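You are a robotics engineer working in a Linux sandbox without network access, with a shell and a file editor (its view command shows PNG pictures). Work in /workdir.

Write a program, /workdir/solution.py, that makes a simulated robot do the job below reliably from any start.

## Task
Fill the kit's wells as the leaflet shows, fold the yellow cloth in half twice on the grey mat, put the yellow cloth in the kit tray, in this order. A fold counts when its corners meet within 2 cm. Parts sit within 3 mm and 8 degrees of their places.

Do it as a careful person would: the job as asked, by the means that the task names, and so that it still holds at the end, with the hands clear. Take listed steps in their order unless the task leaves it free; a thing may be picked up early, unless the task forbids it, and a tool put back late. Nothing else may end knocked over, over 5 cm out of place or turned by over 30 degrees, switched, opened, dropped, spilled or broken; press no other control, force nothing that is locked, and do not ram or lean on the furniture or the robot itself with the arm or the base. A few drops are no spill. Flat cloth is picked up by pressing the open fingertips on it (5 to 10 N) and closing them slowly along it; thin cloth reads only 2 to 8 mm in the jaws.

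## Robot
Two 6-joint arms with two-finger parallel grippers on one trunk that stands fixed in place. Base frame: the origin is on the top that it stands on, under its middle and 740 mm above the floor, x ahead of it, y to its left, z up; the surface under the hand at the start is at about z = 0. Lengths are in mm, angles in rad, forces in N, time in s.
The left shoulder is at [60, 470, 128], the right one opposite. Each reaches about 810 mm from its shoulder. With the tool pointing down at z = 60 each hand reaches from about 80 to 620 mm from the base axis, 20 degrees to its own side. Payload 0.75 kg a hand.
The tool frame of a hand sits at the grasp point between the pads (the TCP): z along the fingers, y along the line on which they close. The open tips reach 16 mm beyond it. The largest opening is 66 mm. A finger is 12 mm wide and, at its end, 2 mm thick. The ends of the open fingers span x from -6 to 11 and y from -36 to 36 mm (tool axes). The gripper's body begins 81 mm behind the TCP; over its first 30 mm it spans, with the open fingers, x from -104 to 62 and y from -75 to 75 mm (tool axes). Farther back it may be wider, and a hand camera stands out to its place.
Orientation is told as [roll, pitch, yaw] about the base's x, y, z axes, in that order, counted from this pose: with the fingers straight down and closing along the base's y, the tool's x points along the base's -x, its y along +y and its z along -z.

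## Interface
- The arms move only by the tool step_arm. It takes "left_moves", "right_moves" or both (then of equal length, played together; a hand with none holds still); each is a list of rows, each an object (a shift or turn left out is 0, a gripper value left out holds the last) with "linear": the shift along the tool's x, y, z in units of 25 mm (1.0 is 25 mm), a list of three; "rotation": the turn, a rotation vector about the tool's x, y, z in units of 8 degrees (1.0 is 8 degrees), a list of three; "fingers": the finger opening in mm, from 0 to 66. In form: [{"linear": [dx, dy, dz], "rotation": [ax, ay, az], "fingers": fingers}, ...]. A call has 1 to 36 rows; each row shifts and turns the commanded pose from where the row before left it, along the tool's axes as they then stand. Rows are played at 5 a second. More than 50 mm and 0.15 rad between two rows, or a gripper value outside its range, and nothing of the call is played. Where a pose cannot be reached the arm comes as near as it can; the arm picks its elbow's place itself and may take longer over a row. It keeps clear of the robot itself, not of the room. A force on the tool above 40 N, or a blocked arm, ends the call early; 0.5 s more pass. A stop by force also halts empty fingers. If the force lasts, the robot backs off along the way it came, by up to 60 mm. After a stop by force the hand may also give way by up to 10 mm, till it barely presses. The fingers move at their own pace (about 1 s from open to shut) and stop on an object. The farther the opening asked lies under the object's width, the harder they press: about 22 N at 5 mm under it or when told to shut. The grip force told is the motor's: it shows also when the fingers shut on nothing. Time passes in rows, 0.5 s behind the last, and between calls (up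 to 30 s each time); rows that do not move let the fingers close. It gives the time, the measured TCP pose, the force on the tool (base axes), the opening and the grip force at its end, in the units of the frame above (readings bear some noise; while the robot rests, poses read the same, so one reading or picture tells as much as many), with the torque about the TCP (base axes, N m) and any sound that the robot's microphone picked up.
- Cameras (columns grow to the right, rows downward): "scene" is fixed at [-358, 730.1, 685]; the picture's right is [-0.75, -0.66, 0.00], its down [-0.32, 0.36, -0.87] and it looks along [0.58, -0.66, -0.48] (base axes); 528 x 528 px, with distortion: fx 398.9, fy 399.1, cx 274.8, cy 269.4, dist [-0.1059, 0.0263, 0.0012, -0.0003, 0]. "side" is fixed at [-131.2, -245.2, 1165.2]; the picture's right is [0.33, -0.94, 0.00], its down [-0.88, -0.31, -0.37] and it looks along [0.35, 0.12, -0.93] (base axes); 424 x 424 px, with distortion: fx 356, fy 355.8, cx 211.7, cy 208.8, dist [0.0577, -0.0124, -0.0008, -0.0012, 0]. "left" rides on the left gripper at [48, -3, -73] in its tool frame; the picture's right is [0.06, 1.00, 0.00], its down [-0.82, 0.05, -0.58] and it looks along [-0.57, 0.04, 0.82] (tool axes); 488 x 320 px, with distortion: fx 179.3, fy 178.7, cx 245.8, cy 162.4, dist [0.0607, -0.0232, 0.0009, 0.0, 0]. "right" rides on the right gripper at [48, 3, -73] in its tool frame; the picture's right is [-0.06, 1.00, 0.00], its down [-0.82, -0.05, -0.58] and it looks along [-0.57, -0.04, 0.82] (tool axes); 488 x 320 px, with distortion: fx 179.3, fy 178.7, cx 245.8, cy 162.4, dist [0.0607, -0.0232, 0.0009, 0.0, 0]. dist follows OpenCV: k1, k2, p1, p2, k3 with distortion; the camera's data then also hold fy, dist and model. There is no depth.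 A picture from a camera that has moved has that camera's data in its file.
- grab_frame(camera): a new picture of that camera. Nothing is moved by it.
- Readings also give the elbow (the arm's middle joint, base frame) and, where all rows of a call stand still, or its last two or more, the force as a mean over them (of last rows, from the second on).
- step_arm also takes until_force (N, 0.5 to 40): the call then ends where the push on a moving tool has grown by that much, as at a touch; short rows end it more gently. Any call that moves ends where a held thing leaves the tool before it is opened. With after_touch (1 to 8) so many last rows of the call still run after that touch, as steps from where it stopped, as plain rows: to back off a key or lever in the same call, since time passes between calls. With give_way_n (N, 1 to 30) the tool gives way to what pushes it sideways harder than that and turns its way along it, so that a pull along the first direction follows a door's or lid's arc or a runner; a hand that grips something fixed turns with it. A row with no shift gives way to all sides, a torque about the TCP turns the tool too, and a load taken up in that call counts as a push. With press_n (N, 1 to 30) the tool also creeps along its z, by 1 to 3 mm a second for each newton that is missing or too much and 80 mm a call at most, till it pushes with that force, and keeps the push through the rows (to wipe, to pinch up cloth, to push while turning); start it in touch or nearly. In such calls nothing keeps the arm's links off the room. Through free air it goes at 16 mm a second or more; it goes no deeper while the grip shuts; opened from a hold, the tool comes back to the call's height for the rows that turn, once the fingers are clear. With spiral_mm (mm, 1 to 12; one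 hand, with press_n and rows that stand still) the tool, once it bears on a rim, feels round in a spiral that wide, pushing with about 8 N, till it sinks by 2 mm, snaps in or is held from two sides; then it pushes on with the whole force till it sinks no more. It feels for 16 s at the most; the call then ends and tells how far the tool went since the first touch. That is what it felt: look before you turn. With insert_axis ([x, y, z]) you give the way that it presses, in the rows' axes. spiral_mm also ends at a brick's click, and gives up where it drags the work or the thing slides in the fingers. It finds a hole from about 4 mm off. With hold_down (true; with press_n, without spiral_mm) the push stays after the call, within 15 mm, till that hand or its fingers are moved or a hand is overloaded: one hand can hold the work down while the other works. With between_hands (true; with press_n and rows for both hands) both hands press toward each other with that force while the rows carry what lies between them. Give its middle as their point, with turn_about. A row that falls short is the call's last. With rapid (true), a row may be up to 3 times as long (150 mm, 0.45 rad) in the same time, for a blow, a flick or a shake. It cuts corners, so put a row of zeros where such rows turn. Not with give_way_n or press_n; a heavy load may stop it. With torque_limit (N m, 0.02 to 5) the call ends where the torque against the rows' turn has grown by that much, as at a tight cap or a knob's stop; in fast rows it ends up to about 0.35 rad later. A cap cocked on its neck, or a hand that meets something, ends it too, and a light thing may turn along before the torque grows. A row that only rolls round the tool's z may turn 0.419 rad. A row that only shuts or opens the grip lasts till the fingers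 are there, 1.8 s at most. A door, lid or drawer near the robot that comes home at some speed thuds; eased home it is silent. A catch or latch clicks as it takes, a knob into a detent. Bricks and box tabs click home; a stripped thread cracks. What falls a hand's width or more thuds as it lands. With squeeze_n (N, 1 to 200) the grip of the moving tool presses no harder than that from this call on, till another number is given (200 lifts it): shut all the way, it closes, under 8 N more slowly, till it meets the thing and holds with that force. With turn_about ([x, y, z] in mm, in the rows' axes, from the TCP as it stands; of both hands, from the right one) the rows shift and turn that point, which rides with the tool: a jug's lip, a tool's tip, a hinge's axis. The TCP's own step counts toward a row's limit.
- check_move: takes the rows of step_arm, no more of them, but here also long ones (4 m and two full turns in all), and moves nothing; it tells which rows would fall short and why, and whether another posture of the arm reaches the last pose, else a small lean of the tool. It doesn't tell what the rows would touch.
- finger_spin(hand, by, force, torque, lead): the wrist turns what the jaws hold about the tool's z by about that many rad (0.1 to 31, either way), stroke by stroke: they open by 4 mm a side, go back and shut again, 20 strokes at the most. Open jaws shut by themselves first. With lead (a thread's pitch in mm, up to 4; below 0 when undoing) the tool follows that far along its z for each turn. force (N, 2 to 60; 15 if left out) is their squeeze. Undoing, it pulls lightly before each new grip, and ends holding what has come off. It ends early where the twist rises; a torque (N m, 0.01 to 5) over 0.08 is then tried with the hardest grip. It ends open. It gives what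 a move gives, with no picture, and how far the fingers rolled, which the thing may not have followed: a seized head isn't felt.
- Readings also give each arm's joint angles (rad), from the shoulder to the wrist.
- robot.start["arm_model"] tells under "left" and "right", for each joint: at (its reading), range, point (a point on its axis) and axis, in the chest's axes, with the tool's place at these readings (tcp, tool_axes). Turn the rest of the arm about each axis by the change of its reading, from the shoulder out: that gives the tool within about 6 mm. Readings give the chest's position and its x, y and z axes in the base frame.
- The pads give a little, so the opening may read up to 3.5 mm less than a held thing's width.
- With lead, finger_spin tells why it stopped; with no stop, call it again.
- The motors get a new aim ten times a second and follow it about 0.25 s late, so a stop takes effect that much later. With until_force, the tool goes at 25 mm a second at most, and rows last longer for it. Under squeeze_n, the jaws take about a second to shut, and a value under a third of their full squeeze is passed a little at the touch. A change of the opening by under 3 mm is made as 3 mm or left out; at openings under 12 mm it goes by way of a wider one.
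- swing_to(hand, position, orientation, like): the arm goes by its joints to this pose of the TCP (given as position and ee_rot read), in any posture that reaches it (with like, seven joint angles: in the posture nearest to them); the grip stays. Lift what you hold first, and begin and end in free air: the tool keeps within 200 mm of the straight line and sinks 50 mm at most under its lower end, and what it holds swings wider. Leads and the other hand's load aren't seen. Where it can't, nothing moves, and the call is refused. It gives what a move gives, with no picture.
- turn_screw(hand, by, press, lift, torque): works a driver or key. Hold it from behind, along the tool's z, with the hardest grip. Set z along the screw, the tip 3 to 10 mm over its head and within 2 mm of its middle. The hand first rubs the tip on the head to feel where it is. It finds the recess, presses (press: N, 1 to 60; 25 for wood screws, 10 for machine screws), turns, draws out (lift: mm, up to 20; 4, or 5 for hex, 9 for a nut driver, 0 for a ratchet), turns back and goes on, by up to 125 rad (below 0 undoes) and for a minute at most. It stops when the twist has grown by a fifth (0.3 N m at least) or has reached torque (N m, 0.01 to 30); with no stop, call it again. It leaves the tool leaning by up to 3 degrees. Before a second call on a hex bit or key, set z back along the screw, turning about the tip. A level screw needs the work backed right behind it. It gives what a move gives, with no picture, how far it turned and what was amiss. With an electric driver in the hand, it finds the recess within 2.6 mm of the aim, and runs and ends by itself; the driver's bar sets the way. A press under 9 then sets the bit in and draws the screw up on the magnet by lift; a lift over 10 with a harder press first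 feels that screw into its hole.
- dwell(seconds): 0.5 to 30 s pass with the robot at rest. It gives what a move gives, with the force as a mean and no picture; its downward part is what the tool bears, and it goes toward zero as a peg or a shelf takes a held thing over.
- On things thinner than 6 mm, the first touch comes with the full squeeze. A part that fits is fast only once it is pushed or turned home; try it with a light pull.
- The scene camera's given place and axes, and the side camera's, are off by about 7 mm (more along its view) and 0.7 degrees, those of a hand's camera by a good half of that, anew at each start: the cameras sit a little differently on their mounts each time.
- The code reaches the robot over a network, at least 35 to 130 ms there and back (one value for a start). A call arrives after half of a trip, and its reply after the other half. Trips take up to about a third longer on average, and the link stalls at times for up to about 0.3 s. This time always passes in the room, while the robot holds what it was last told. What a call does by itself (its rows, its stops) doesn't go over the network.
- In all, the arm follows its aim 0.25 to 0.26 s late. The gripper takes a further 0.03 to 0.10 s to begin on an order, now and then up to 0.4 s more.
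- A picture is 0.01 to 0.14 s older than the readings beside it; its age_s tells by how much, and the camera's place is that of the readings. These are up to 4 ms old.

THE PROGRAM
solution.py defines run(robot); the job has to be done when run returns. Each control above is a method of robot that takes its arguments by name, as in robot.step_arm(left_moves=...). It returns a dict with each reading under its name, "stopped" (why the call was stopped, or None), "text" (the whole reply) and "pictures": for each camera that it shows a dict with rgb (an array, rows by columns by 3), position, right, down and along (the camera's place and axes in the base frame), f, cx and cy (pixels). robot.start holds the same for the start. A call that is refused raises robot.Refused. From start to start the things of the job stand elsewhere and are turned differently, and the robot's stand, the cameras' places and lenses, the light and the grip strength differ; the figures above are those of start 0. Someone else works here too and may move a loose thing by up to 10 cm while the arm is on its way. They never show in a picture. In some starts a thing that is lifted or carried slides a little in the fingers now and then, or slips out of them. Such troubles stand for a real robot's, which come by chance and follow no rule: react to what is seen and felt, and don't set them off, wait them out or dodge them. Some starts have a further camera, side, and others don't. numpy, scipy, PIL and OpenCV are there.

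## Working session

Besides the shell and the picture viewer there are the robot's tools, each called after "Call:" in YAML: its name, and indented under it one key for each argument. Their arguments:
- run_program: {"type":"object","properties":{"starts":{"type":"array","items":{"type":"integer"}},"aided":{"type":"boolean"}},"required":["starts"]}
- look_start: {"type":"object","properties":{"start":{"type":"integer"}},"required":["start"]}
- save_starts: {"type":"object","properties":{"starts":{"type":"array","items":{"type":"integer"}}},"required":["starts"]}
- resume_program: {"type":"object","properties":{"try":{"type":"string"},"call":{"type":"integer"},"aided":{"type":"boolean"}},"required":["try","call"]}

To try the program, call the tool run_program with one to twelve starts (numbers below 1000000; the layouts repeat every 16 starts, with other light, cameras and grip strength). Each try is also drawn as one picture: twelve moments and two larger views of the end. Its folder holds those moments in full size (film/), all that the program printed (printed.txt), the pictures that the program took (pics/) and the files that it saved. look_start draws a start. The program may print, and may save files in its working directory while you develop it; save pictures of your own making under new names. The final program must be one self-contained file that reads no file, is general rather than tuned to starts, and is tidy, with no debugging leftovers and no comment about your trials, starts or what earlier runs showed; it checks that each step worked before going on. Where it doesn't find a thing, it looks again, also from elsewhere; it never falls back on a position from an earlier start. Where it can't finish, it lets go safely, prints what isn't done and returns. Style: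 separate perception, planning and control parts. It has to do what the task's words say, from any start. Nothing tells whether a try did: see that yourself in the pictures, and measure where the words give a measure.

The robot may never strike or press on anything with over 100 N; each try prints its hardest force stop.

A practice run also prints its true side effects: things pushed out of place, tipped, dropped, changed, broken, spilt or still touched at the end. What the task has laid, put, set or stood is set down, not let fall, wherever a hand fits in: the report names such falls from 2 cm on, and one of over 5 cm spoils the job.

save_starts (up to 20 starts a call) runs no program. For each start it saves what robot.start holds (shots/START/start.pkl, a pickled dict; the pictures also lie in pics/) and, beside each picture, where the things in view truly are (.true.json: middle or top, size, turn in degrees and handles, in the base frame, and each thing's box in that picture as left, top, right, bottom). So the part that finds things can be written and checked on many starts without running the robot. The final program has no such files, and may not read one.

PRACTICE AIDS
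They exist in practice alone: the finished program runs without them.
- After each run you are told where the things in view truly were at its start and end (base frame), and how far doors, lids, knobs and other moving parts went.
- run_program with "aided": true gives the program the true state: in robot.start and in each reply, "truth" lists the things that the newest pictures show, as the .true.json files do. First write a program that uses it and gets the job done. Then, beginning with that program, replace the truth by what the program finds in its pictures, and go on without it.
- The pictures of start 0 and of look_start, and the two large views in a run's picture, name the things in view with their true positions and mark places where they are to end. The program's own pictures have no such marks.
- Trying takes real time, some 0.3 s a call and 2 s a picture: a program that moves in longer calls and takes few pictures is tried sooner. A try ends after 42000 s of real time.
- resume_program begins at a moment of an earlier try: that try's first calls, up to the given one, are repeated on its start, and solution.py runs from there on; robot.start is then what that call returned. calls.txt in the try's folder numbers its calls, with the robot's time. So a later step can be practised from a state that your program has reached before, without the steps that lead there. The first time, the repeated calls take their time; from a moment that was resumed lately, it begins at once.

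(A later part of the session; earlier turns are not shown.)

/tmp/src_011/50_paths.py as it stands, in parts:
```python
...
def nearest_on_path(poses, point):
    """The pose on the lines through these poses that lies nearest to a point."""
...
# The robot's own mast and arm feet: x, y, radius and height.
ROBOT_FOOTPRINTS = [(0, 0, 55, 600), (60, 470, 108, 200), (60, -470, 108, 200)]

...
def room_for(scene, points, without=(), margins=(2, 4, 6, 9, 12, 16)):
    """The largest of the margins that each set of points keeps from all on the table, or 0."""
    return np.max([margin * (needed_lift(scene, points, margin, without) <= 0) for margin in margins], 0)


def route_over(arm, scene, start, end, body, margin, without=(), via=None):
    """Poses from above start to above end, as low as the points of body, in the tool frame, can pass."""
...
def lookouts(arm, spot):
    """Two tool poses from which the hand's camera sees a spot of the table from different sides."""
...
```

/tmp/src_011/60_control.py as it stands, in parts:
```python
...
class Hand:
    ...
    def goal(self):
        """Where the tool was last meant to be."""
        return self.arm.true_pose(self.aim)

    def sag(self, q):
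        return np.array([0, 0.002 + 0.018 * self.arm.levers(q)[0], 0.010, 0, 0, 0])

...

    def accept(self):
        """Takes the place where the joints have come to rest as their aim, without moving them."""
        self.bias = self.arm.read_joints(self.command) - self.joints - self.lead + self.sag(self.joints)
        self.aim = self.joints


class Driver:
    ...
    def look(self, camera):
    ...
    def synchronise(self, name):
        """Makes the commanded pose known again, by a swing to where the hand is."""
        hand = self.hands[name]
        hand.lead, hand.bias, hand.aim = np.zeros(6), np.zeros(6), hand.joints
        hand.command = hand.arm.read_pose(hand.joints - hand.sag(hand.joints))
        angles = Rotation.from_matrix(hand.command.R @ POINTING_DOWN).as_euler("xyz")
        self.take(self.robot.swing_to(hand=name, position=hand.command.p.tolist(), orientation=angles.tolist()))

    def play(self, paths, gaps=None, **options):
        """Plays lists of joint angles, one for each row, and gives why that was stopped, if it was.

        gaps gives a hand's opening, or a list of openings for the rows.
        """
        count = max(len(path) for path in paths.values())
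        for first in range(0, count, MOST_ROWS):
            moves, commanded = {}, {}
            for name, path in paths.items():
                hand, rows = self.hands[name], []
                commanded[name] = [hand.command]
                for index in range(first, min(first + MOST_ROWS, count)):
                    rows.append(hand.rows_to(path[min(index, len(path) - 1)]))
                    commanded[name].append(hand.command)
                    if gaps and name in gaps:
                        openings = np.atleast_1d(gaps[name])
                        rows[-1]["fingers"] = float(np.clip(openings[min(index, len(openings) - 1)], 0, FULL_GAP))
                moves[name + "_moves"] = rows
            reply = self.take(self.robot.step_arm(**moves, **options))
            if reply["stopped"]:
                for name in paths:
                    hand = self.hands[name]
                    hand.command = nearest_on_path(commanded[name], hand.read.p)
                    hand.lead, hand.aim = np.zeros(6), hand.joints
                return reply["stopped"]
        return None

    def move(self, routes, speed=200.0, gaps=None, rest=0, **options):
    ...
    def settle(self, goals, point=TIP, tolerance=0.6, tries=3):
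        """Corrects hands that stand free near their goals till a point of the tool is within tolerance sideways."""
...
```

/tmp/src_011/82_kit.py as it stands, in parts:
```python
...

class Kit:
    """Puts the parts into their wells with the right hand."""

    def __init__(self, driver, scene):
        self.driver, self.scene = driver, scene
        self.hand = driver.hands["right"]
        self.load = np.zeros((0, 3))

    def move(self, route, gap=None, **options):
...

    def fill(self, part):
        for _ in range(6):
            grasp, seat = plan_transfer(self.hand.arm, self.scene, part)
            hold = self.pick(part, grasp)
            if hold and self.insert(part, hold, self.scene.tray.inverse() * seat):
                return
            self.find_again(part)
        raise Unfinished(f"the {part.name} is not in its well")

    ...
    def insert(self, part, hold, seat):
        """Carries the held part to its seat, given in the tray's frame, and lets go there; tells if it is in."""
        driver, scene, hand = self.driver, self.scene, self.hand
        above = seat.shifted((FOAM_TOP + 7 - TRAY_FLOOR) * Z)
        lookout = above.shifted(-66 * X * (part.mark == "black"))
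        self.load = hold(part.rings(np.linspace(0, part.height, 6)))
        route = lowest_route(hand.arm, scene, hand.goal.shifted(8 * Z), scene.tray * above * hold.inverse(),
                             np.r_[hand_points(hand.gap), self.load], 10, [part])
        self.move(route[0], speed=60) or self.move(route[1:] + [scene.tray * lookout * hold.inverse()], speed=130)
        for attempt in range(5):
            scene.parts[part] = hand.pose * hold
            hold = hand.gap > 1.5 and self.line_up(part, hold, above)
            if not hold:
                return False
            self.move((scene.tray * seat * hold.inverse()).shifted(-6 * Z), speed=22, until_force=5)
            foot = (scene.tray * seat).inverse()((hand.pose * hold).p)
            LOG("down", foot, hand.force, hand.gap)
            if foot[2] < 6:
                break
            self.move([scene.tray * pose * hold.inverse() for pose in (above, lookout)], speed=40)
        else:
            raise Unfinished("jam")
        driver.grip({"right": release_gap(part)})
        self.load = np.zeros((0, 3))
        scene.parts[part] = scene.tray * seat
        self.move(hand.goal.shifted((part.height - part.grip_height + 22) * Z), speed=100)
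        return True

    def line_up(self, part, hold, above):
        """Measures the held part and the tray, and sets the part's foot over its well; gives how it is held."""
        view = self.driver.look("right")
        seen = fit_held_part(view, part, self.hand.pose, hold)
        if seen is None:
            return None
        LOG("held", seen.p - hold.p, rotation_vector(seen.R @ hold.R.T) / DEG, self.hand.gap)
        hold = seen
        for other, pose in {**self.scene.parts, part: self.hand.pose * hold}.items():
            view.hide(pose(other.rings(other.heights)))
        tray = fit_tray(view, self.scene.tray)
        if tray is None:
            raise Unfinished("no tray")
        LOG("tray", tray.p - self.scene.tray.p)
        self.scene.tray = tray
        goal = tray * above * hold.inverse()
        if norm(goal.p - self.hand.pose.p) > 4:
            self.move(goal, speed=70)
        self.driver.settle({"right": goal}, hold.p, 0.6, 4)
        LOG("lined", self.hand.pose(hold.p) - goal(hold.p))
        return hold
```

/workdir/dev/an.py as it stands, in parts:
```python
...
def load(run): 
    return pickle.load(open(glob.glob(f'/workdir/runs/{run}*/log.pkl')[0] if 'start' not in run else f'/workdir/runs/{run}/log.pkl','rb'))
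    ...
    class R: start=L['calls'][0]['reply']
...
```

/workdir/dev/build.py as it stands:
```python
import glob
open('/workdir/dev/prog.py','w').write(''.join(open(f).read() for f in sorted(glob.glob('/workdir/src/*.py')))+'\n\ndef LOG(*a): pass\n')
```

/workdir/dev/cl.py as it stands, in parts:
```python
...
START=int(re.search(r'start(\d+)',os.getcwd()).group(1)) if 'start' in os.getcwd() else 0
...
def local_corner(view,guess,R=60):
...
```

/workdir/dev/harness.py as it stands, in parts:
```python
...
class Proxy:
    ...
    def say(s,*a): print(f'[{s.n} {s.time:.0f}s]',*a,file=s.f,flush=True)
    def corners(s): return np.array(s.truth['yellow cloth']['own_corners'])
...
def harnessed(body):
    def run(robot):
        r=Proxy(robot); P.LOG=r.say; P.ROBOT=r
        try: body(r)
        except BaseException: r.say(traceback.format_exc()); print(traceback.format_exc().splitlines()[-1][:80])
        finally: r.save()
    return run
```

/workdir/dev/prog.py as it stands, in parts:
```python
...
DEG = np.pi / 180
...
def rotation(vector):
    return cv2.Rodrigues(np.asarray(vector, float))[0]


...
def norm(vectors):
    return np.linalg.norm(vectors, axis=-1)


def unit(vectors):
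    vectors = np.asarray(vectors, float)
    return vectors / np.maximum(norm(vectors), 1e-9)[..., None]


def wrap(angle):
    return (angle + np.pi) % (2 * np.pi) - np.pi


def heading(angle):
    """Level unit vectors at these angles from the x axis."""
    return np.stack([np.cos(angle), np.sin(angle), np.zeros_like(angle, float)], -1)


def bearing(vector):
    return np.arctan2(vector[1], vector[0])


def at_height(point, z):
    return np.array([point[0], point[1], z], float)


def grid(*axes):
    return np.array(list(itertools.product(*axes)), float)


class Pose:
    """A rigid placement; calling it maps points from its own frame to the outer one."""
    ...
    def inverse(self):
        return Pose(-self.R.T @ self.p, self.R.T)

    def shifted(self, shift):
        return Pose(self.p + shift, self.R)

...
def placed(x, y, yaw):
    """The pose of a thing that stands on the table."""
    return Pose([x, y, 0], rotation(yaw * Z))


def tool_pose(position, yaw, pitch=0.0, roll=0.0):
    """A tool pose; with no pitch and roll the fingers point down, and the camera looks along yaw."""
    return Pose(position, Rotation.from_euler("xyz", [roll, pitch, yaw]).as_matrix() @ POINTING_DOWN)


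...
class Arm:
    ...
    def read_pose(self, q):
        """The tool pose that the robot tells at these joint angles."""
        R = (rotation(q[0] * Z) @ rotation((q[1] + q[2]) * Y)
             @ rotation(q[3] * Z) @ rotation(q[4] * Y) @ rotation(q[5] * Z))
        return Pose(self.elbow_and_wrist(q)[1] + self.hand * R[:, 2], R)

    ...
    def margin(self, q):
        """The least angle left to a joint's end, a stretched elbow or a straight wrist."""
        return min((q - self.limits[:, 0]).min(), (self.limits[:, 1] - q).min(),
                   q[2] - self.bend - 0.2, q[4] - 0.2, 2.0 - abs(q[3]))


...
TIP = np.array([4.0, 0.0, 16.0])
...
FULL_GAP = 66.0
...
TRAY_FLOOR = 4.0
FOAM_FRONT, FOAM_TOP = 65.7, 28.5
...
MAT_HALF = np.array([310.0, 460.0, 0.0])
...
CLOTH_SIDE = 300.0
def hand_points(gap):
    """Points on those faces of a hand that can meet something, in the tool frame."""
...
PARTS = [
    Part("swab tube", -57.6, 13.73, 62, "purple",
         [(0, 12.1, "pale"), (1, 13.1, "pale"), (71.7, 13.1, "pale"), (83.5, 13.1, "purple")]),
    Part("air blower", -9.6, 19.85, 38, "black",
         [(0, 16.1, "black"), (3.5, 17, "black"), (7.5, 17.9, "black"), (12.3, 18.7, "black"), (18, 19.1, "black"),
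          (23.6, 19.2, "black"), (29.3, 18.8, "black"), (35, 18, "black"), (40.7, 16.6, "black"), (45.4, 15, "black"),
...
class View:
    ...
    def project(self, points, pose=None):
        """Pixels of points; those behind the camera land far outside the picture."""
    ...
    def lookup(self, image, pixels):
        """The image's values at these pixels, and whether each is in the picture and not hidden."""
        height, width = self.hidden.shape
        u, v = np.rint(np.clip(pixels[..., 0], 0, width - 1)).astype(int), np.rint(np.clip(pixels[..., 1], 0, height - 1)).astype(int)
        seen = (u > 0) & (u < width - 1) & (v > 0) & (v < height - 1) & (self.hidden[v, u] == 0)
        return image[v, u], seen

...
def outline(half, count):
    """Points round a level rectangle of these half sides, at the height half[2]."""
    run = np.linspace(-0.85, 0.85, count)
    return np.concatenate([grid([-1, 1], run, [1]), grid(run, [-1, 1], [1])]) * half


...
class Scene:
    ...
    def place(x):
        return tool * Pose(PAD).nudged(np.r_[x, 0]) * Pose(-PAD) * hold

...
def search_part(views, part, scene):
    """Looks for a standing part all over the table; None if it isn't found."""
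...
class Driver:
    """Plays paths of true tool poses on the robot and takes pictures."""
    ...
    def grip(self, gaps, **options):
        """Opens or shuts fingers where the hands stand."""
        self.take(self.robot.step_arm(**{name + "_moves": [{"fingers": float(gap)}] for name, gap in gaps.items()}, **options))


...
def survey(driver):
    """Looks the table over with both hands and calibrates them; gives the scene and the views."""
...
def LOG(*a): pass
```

View /tmp/s.png

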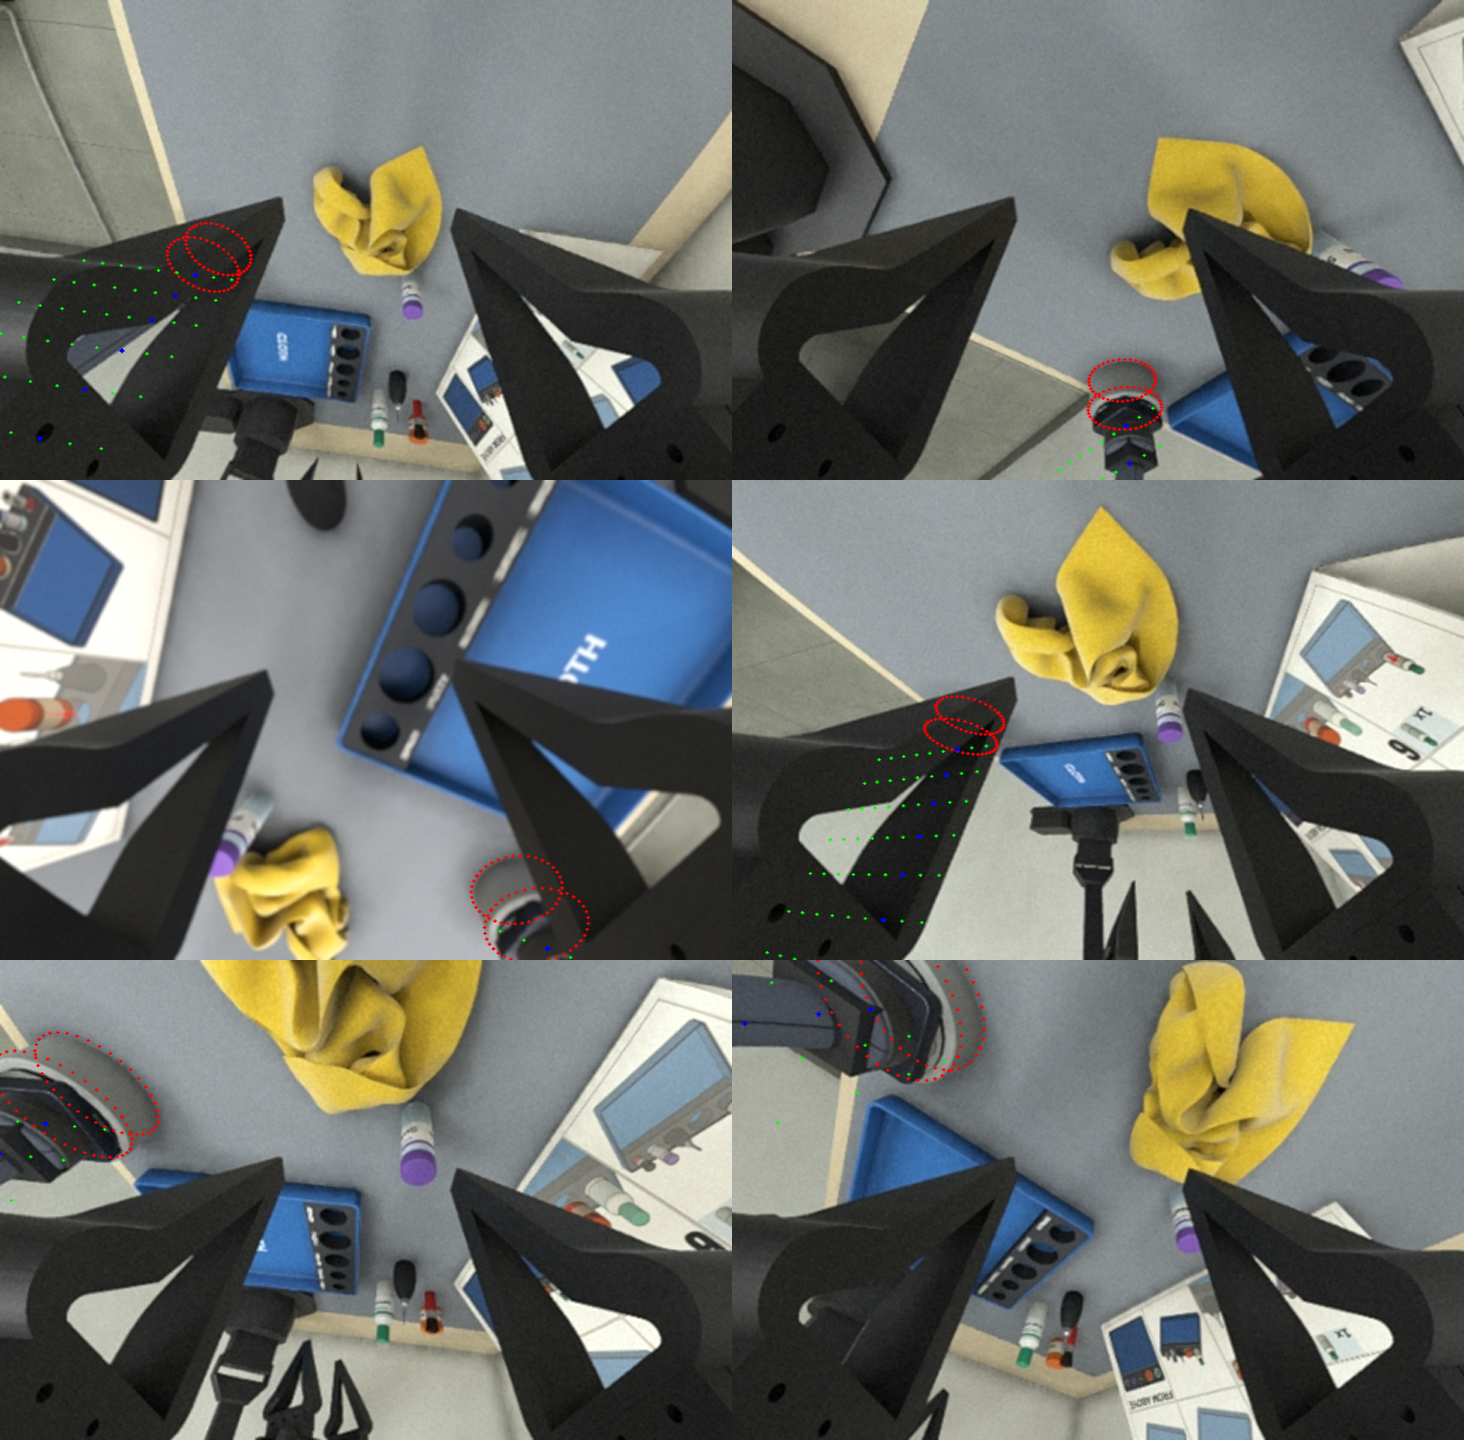

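```bash
cd /workdir && python3 - <<'EOF'
import re
def sub(f,a,b,n=1):
    s=open(f).read(); assert a in s,(f,a); open(f,'w').write(s.replace(a,b,n))
sub('src/50_paths.py',"ROBOT_FOOTPRINTS = [(0, 0, 55, 600), (60, 470, 108, 200), (60, -470, 108, 200)]",
 "ROBOT_FOOTPRINTS = [(0, 0, 51, 42), (0, 0, 45, 120), (-18, 0, 38, 600), (60, 470, 108, 200), (60, -470, 108, 200)]")
sub('src/60_control.py','''            if reply["stopped"]:
                for name in paths:
                    hand = self.hands[name]
                    hand.command = nearest_on_path(commanded[name], hand.read.p)
                    hand.lead, hand.aim = np.zeros(6), hand.joints
                return reply["stopped"]
        return None
''','''            stopped = reply["stopped"]
            if stopped or "press_n" in options:
                for name in paths:
                    hand = self.hands[name]
                    on_line = stopped and "on the row's line" in stopped
                    hand.restart(nearest_on_path(commanded[name], hand.read.p) if on_line else hand.read)
                return stopped
        return None
''')
sub('src/60_control.py','''    def accept(self):''','''    def restart(self, command):
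        """Goes on from where the joints are, the robot's commanded pose being this one."""
        self.command, self.aim = command, self.joints
        self.lead, self.bias = np.zeros(6), np.zeros(6)

    def accept(self):''')
sub('src/60_control.py','''        hand.lead, hand.bias, hand.aim = np.zeros(6), np.zeros(6), hand.joints
        hand.command = hand.arm.read_pose(hand.joints - hand.sag(hand.joints))
''','''        hand.restart(hand.arm.read_pose(hand.joints - hand.sag(hand.joints)))
''')
s=open('src/60_control.py').read()
s+='''
    def slide_fingers(self, name, gap, side, **options):
        """Opens or shuts a hand slowly, moving it so that the finger on one side (1 or -1, along y) stays put."""
        hand = self.hands[name]
        for _ in range(4):
            first, start = hand.gap, hand.goal
            openings = np.r_[np.linspace(first, gap, 2 + int(abs(gap - first) / 4.5))[1:], gap]
            path = [hand.arm.joints(start * Pose(side * (first - opening) / 2 * Y)) for opening in openings]
            if not self.play({name: path}, {name: openings}, **options):
                return

    def pinch(self, name, side):
        """Presses the open fingertips, just above the table, onto cloth, and shuts them along it."""
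        hand = self.hands[name]
        push = {"press_n": 6, "insert_axis": (-Z @ hand.pose.R).tolist()}
        self.play({name: [hand.aim] * 3}, **push)
        LOG("pressed", hand.pose(TIP), hand.force)
        hand.accept()
        self.slide_fingers(name, 0, side, **push)
        LOG("pinched", hand.pose(TIP), hand.force, hand.gap)


class Worker:
    """Moves one hand about among the things on the table."""

    def __init__(self, driver, scene, name):
        self.driver, self.scene, self.name = driver, scene, name
        self.hand = driver.hands[name]
        self.load = np.zeros((0, 3))

    def move(self, route, gap=None, **options):
        return self.driver.move({self.name: route}, gaps=None if gap is None else {self.name: gap}, **options)

    def travel(self, goal, gap=None, without=()):
        """Brings the hand over all things to the goal, or as near above it as there is room."""
        body = np.r_[hand_points(gap or self.hand.gap), hand_points(self.hand.gap), self.load]
        route = route_over(self.hand.arm, self.scene, self.hand.goal, goal, body, 14, without)
        if route[0].p[2] > self.hand.goal.p[2] + 3:
            self.move(route[0], speed=120)
        return self.move(route[1:], gap)

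    def look_round(self, spots, gap=None, without=()):
        """Views of these spots of the table, each from two sides and from above all parts."""
        views = []
        for spot in spots:
            for pose in lookouts(self.hand.arm, spot):
                self.travel(pose, gap, without)
                views.append(self.driver.look(self.name))
        return views
'''
open('src/60_control.py','w').write(s)
s=open('src/82_kit.py').read()
a=s.index('class Kit:'); b=s.index('    def fill(')
s=s[:a]+'''class Kit(Worker):
    """Puts the parts into their wells with the right hand."""

    def __init__(self, driver, scene):
        super().__init__(driver, scene, "right")

'''+s[b:]
s=s.replace("(FOAM_TOP + 7 - TRAY_FLOOR)","(FOAM_TOP + 13 - TRAY_FLOOR)").replace("for attempt in range(5):","for attempt in range(8):")
s=s.replace('''            self.move((scene.tray * seat * hold.inverse()).shifted(-6 * Z), speed=22, until_force=5)
''','''            self.lower(scene.tray * seat * hold.inverse())
''')
s=s.replace('''        self.driver.settle({"right": goal}, hold.p, 0.6, 4)
''','''        self.driver.settle({"right": goal}, hold.p, 1.2, 2)
''')
s+='''
    def lower(self, seated):
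        """Lowers the held part into its well, in steps that are each aimed anew till it is at the rim."""
        rim = FOAM_TOP - TRAY_FLOOR
        for height in (rim + 8, rim + 4):
            self.hand.accept()
            self.move(seated.shifted(height * Z), speed=20)
            LOG("step", self.hand.pose(TIP) - seated(TIP))
        self.hand.accept()
        self.move([seated.shifted((rim + 1) * Z), seated.shifted(-6 * Z)], speed=22, until_force=5)
'''
open('src/82_kit.py','w').write(s)
EOF
cat > src/55_cloth_plans.py <<'EOF'


# ======================================================================================
# Planning: sweeps with the cloth
# ======================================================================================

PINCH_LEANS = grid([0, -14, 14, -26, 26, -36, 36, -45, 45], [0]) * DEG
FREE_LEANS = np.r_[PINCH_LEANS, grid([0, -20, 20, -40, 40], [-20, 20]) * DEG]
PINCH_GAP, PINCH_OVERHANG = 30.0, 5.0


@dataclass
class Stop:
    """A place that the fingertips pass, and the way from them in which the inner finger lies."""
    point: np.ndarray
    inner: np.ndarray


@dataclass
class Sweep:
    """The tool poses of one hand from its pinch to its release; side is that of the inner finger along the tool's y."""
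    poses: list
    side: int
    gap: float
    merit: float


def plan_sweep(arm, scene, stops, gap, sides=(1, -1), pinching=True, without=()):
    """The best way to take a hand through the stops, leaning at each as room and reach need."""
    sweeps, body = [], hand_points(gap)
    for side in sides:
        paths, last = [(0, [])], None
        for stop in stops:
            leans = PINCH_LEANS if pinching and last is None else FREE_LEANS
            poses = [tool_pose(stop.point, bearing(side * stop.inner) - np.pi / 2, *lean) * Pose(-TIP) for lean in leans]
            poses = [pose.shifted(max(0.1 - pose(body)[:, 2].min(), 0) * Z) for pose in poses]
            joints = np.array([arm.joints(pose) for pose in poses])
            ease = np.array([arm.margin(q) for q in joints])
            room = room_for(scene, np.array([pose(body) for pose in poses]), without)
            merit = (room - 16) + 30 * np.minimum(ease - 0.3, 0) - 5 * norm(leans * [1, 1.5]) - 1e3 * ((room == 0) | (ease < 0.04))
            steps = np.zeros((1, len(poses))) if last is None else abs(last[:, None] - joints)[..., 3:].max(-1)
            totals = np.array([path[0] for path in paths])[:, None] + merit - 2 * steps - 1e3 * (steps > 3)
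            paths, last = [(totals[best, index], paths[best][1] + [poses[index]]) for index, best in enumerate(totals.argmax(0))], joints
        merit, poses = max(paths, key=lambda path: path[0])
        sweeps.append(Sweep(poses, side, gap, merit))
    return max(sweeps, key=lambda sweep: sweep.merit)


def pinch_stop(tip, inward, gap=PINCH_GAP, overhang=PINCH_OVERHANG):
    """The stop at which the outer finger stands just beyond a corner or an edge, and the inner one on the cloth."""
    return Stop(at_height(tip + (gap / 2 - overhang) * inward, 0), inward)


def turning(start, end, share):
    return heading(bearing(start) + share * wrap(bearing(end) - bearing(start)))


def fold_stops(start, inward, end, landing, peak):
    """Stops on an arc that turns cloth over from start to end; it lies toward inward first, and toward landing then."""
    return [Stop(start + share * (end - start) + peak * np.sin(np.pi * share) ** 0.8 * Z, turning(inward, -landing, share))
            for share in (0.08, 0.25, 0.5, 0.75, 0.92, 1.0)]


def square_corners(square):
    """The corners of the flat cloth and the ways inward from them: near right, near left, far right, far left."""
    signs = grid([-1, 1], [-1, 1], [0])
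    return square(signs * CLOTH_SIDE / 2), unit(-signs) @ square.R.T


def place_for_square(arms, scene):
    """Where on the mat the cloth can lie flat with the most room and reach for the hands at its corners."""
    places = [placed(*place) for place in grid(np.arange(150, 320, 10), np.arange(70, 230, 15), np.arange(-10, 31, 10) * DEG)]
    rim = outline(np.array([CLOTH_SIDE / 2, CLOTH_SIDE / 2, 0]), 14)
    rim = np.r_[rim, grid([-1, 1], [-1, 1], [0]) * CLOTH_SIDE / 2]
    points = np.array([place(rim) for place in places])
    room = room_for(scene, points + 0.1 * Z, margins=np.arange(3, 40, 3))
    on_mat = (abs(scene.mat.inverse()(points))[..., :2] < MAT_HALF[:2] - 5).all((1, 2))
    far_right = np.array([square_corners(place)[0][2] for place in places])
    stretch = np.maximum(norm((far_right - arms["right"].shoulder)[:, :2]) - 540, 0)
    order = np.argsort(-(room - 0.12 * stretch - 10 * abs(np.array([place.yaw for place in places])) - 1e3 * ~on_mat))

    def merit(index):
        stops = [pinch_stop(*corner) for corner in zip(*square_corners(places[index]))]
        return room[index] / 2 + sum(plan_sweep(arms[name], scene, [stop], PINCH_GAP).merit for name, stop in zip(["right", "left"] * 2, stops))
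    return places[max(order[:12], key=merit)]
EOF
python3 dev/build.py && python3 -c "
import sys,time; sys.path.insert(0,'dev')
from an import *
for s in (0,2,4,8):
    L=load(f'012_start{s}'); sc=L['keep']['scene']; arms=L['keep']['arms']
    for p in PARTS: sc.parts[p]=sc.tray*p.well
    t=time.time(); sq=place_for_square(arms,sc); print(s,sc.leaflet.p,sq.p,round(sq.yaw/DEG),round(time.time()-t,1))
    for n,c in zip(['right','left']*2,zip(*square_corners(sq))):
        w=plan_sweep(arms[n],sc,[pinch_stop(*c)],30); print('  ',n,c[0],round(w.merit,1),w.poses[0].R[:,2].round(2)*10,round(w.poses[0].facing/DEG))
"
```

```text
0 [524.6 -68.    0. ] [190. 190.   0.] 20 2.6
   right [100.3  -2.3   0. ] -1.2 [-2.2  1.  -9.7] -25
   left [ -2.3 279.7   0. ] 0.0 [  0.   0. -10.] -115
   right [382.3 100.3   0. ] -6.3 [ 1.9  4.  -9. ] 65
   left [279.7 382.3   0. ] 0.0 [  0.   0. -10.] -25
2 [497.   29.3   0. ] [200. 190.   0.] 10 1.8
   right [78.3 16.2  0. ] -3.1 [-4.8  3.4 -8.1] 145
   left [ 26.2 311.7   0. ] -1.2 [ 1.4  2.  -9.7] -125
   right [373.8  68.3   0. ] -12.3 [ 2.5  3.6 -9. ] 55
   left [321.7 363.8   0. ] 0.0 [  0.   0. -10.] -35
4 [ 503. -132.    0.] [180. 190.   0.] 20 1.9
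   right [90.3 -2.3  0. ] -3.1 [-5.3  2.5 -8.1] 155
   left [-12.3 279.7   0. ] 0.0 [  0.   0. -10.] -115
   right [372.3 100.3   0. ] -9.3 [ 1.9  4.  -9. ] 65
   left [269.7 382.3   0. ] 0.0 [  0.   0. -10.] -25
8 [476. -70.   0.] [210. 190.   0.] 0 1.9
   right [60. 40.  0.] -15.9 [-5.   5.  -7.1] 135
   left [ 60. 340.   0.] -7.9 [ 5.   5.  -7.1] -135
   right [360.  40.   0.] -14.3 [ 3.1  3.1 -9. ] 45
   left [360. 340.   0.] 0.0 [  0.   0. -10.] -45
```

```bash
cd /workdir && cat >> src/55_cloth_plans.py <<'EOF'


def gaze(arm, eye, spot, yaw):
    """A tool pose with the camera at eye that has a spot in the part of its picture that the fingers leave free."""
    level = tool_pose([0, 0, 0], yaw).R
    sight, wanted = level @ unit([-0.25, 0, 1]), unit(spot - eye)
    R = rotation(unit(np.cross(sight, wanted)) * np.arccos(sight @ wanted)) @ level
    return Pose(eye - R @ arm.mount.p, R)
EOF
cat > src/84_cloth.py <<'EOF'


# ======================================================================================
# The job: the cloth
# ======================================================================================

PARKS = {"left": tool_pose([330, 430, 230], -30 * DEG), "right": tool_pose([260, -330, 230], 45 * DEG)}


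class Cloth:
    """Spreads and folds the cloth, and lays it in the tray."""

    def __init__(self, driver, scene):
        self.driver, self.scene = driver, scene
        self.workers = {name: Worker(driver, scene, name) for name in driver.hands}
        self.square = place_for_square(driver.arms, scene)

    def plan(self, name, stops, gap=PINCH_GAP):
        return plan_sweep(self.driver.arms[name], self.scene, stops, gap)

    def park(self, name):
        worker = self.workers[name]
        if norm(worker.hand.goal.p - PARKS[name].p) > 30:
            worker.move(worker.hand.goal.shifted(max(110 - worker.hand.goal.p[2], 0) * Z), speed=150)
            worker.travel(PARKS[name], FULL_GAP)

    def take(self, name, sweep):
        """Pinches the cloth where a sweep begins; tells if the hand holds it."""
        worker, pose = self.workers[name], sweep.poses[0]
        worker.travel(pose.shifted(80 * Z), sweep.gap)
        worker.move(pose.shifted(25 * Z), speed=120)
        worker.hand.accept()
        worker.move(pose.shifted(4 * Z), speed=50)
        self.driver.settle({name: pose.shifted(4 * Z)}, tolerance=2.5, tries=1)
        self.driver.pinch(name, sweep.side)
        worker.move(worker.hand.goal.shifted(10 * Z), speed=50)
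        return self.holds(name)

    def holds(self, name):
        return self.driver.hands[name].gap > 0.7

    def carry(self, sweeps, first=1, last=None, speed=130):
        """Takes the hands through their sweeps together; tells if they still hold the cloth."""
        self.driver.move({name: sweep.poses[first:last] for name, sweep in sweeps.items()}, speed)
        return all(self.holds(name) for name in sweeps)

    def release(self, sweeps, inward):
        """Opens the hands where their sweeps end, away from the cloth, which lies toward inward, and lifts them."""
        self.driver.settle({name: sweep.poses[-1] for name, sweep in sweeps.items()}, tolerance=2.5, tries=2)
        for name in sweeps:
            hand = self.driver.hands[name]
            LOG("release", name, hand.pose(TIP), hand.gap)
            self.driver.slide_fingers(name, 30, np.sign(hand.pose.R[:, 1] @ inward[name]))
        self.driver.move({name: self.driver.hands[name].goal.shifted(60 * Z) for name in sweeps}, speed=80)
EOF
cat >> dev/cl.py <<'EOF'
def parts_first(r):
    d=Driver(r); scene,views,miss=survey(d)
    tc=r.truth['kit tray']['centre']; r.off=scene.tray*placed(tc[0],tc[1],0).inverse()
    r.keep['arms']=d.arms; r.keep['scene']=scene; r.keep['off']=r.off; r.keep['looks']=[]
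    for part in PARTS: scene.parts[part]=search_part(views,part,scene) or Pose(r.off(at_height(r.truth[part.name]['centre'],0)))
    d.move({'left':PARKS['left']})
    k=Kit(d,scene)
    for part in PARTS: k.fill(part)
    k.travel(PARKS['right'],66)
    return d,scene
def overview(r,c,tag,spot=None):
    d=c.driver; spot=at_height(r.truth['yellow cloth']['centre'],0) if spot is None else spot; n0=len(r.calls); views=[]
    for name,shots in (('right',[((10,-170,330),40),((90,-190,300),130)]),('left',[((-60,60,370),-110),((70,20,370),-20)])):
        c.park('left' if name=='right' else 'right'); w=c.workers[name]
        for off,yaw in shots:
            for back in range(0,400,20):
                eye=spot+off+back*unit((w.hand.arm.shoulder-spot)*[1,1,0]); p=gaze(w.hand.arm,eye,spot,yaw*DEG)
                if w.hand.arm.margin(w.hand.arm.joints(p))>0.1: break
            w.travel(p,66); views.append(d.look(name))
    for cam in d.fixed_cameras: d.look(cam)
    r.keep['looks'].append((tag,n0,len(r.calls))); C=r.off(r.corners()); t=r.truth['yellow cloth']
    r.say('LOOK',tag,np.round(C).astype(int).tolist(),t['lies_open'],t['top_z'])
    return views,C
def oracle(views,c):
    got=[]
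    for v in views:
        if v.lookup(v.hidden,v.project(c+25*heading(np.arange(8.))))[1].all():
            lc=local_corner(v,c)
            if lc: got.append(lc[1])
    return c,unit(np.sum(got,0)) if got else None
EOF
cat > solution.py <<'EOF'
import sys; sys.path.insert(0,'/workdir/dev')
from cl import *
def body(r):
    d,scene=parts_first(r); c=Cloth(d,scene); sq=c.square; r.keep['square']=sq; r.say('square',sq.p,round(sq.yaw/DEG))
    u,v=sq.R[:,0],sq.R[:,1]; K,I=square_corners(sq)
    def cor(views,C,i):
        tip,b=oracle(views,C[i]); return tip,(unit((C.mean(0)-tip)*[1,1,0]) if b is None else b)
    def do(stops,inward,gap=30,tag='',speed=130):
        sw={n:c.plan(n,s,gap) for n,s in stops.items()}; r.say('plan',tag,{n:round(s.merit) for n,s in sw.items()})
        if min(s.merit for s in sw.values())<-500: return False
        for n in d.hands:
            if n not in sw or n=='left' and 'right' in sw: c.park(n)
        for n in sorted(sw)[::-1]:
            if not c.take(n,sw[n]):
                r.say('missed',n); d.grip(dict.fromkeys(sw,30)); return False
        ok=True
        if tag in('spread','hang'):
            ok=c.carry(sw,1,4); d.robot.dwell(seconds=1); d.look('scene'); r.say('hanging',np.round(r.off(r.corners())).astype(int).tolist()); ok=ok and c.carry(sw,4)
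        else: ok=c.carry(sw,speed=speed)
        if not ok: r.say('lost'); d.grip(dict.fromkeys(sw,30)); return False
        d.look('scene'); r.say('before release',np.round(r.off(r.corners())).astype(int).tolist())
        c.release(sw,inward); return True
    views,C=overview(r,c,'heap')
    mode=START%3
    if mode==0:
        tip,b=cor(views,C,3); e=np.array([330,400,4.]); back=unit((tip-e)*[1,1,0])
        do({'left':[pinch_stop(tip,b),Stop(tip+30*Z,b),Stop(e+26*Z,back),Stop(e,back)]},{'left':back},tag='drag'); views,C=overview(r,c,'drag')
    tip,b=cor(views,C,3)
    if mode<2:
        do({'left':[pinch_stop(tip,b),Stop(tip+150*Z,b),Stop(np.array([220,280,420.]),turning(b,Y,.5)),Stop(np.array([210,360,410.]),Y),Stop(np.array([240,150,210.]),Y),Stop(np.array([280,-50,4.]),Y)]},{'left':Y},tag='hang')
    else:
        do({'left':[pinch_stop(tip,b),Stop(tip+30*Z,b),Stop(np.array([300,330,30.]),b),Stop(np.array([330,200,110.]),turning(b,Y,.5)),Stop(np.array([310,50,60.]),Y),Stop(np.array([300,-50,4.]),Y)]},{'left':Y},tag='roll')
    views,C=overview(r,c,'first')
    pair=(3,0 if C[0][2]<=C[2][2] else 2)
    for n in range(3):
        cs=dict(zip(('right','left'),(cor(views,C,i) for i in pair))); line=unit((cs['left'][0]-cs['right'][0])*[1,1,0]); stops={}
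        for name,k,far in (('right',-1,2),('left',1,3)):
            tip,b=cs[name]; s=np.sign(np.cross(b,line)[2]); w=k*129*v
            stops[name]=[pinch_stop(tip,b),Stop(tip+20*b+90*Z,b),Stop(sq.p+w+300*Z-40*u,s*u),Stop(sq.p+w-150*u+300*Z,s*u),Stop(sq.p+w-130*u+275*Z,s*u),Stop(sq.p+w+145*Z,s*u),Stop(K[far]+25*I[far]+4*Z,-s*I[far])]
        do(stops,{'right':I[2],'left':I[3]},tag='spread'); views,C=overview(r,c,'spread',sq.p)
        L=sq.inverse()(C); far=np.argsort(-L[:,0])[:2]; pair=tuple(far[np.argsort(L[far,1])])
        if r.truth['yellow cloth']['lies_open']>0.9: break
        if (pair[0]-pair[1])%2==0: pair=(pair[0],(pair[0]+1)%4)
    near=[[j for j in ((i+1)%4,(i-1)%4) if j not in pair][0] for i in pair]; stops={}; inw={}
    for name,i,j in zip(('right','left'),pair,near):
        b=unit((C.mean(0)-C[i])*[1,1,0]); e=unit((C.mean(0)-C[j])*[1,1,0]); inw[name]=e
        stops[name]=[pinch_stop(C[i],b)]+fold_stops(at_height(C[i]+25*b,5),b,at_height(C[j]+25*e,6),e,(80,120)[START%2])
    do(stops,inw,tag='fold1',speed=100); views,C=overview(r,c,'fold1')
    r.say('FOLD1',[sq.R.T@(C[i]-C[j]) for i,j in zip(pair,near)])
    R,Lf=(C[pair[0]]+C[near[0]])/2,(C[pair[1]]+C[near[1]])/2; a=unit((R-Lf)*[1,1,0]); n=np.cross(Z,a)
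    s,e=at_height(Lf+70*n,5),at_height(R+70*n,8)
    do({'left':[pinch_stop(s,a,36,8)]+fold_stops(s+28*a,a,e-28*a,-a,(80,120)[START%2])},{'left':-a},36,tag='fold2',speed=100); views,C=overview(r,c,'fold2')
    r.say('FOLD2',(C-C.mean(0))@sq.R)
    s=at_height(C.mean(0)+70*n,0); T=scene.tray; ty=T.R[:,1]
    do({'right':[pinch_stop(s,-a,44,10),Stop(s-30*a+60*Z,-a),Stop(s-40*a+190*Z,-a),Stop(T([-32,85,170]),ty),Stop(T([-32,70,125]),ty),Stop(T([-32,-50,14]),ty)]},{'right':ty},44,tag='tray',speed=100)
    c.park('right'); w=c.workers['right']; w.travel(gaze(w.hand.arm,T([20,-30,280]),T([-32,0,0]),60*DEG)); d.look('right'); d.look('side'); C=r.off(r.corners())
    r.say('TRAY',T.inverse()(C),r.truth['yellow cloth']['top_z'])
run=harnessed(body)
EOF
python3 dev/build.py; python3 -c "
import sys; sys.path.insert(0,'dev'); import solution"
```

```text
(no output)
```

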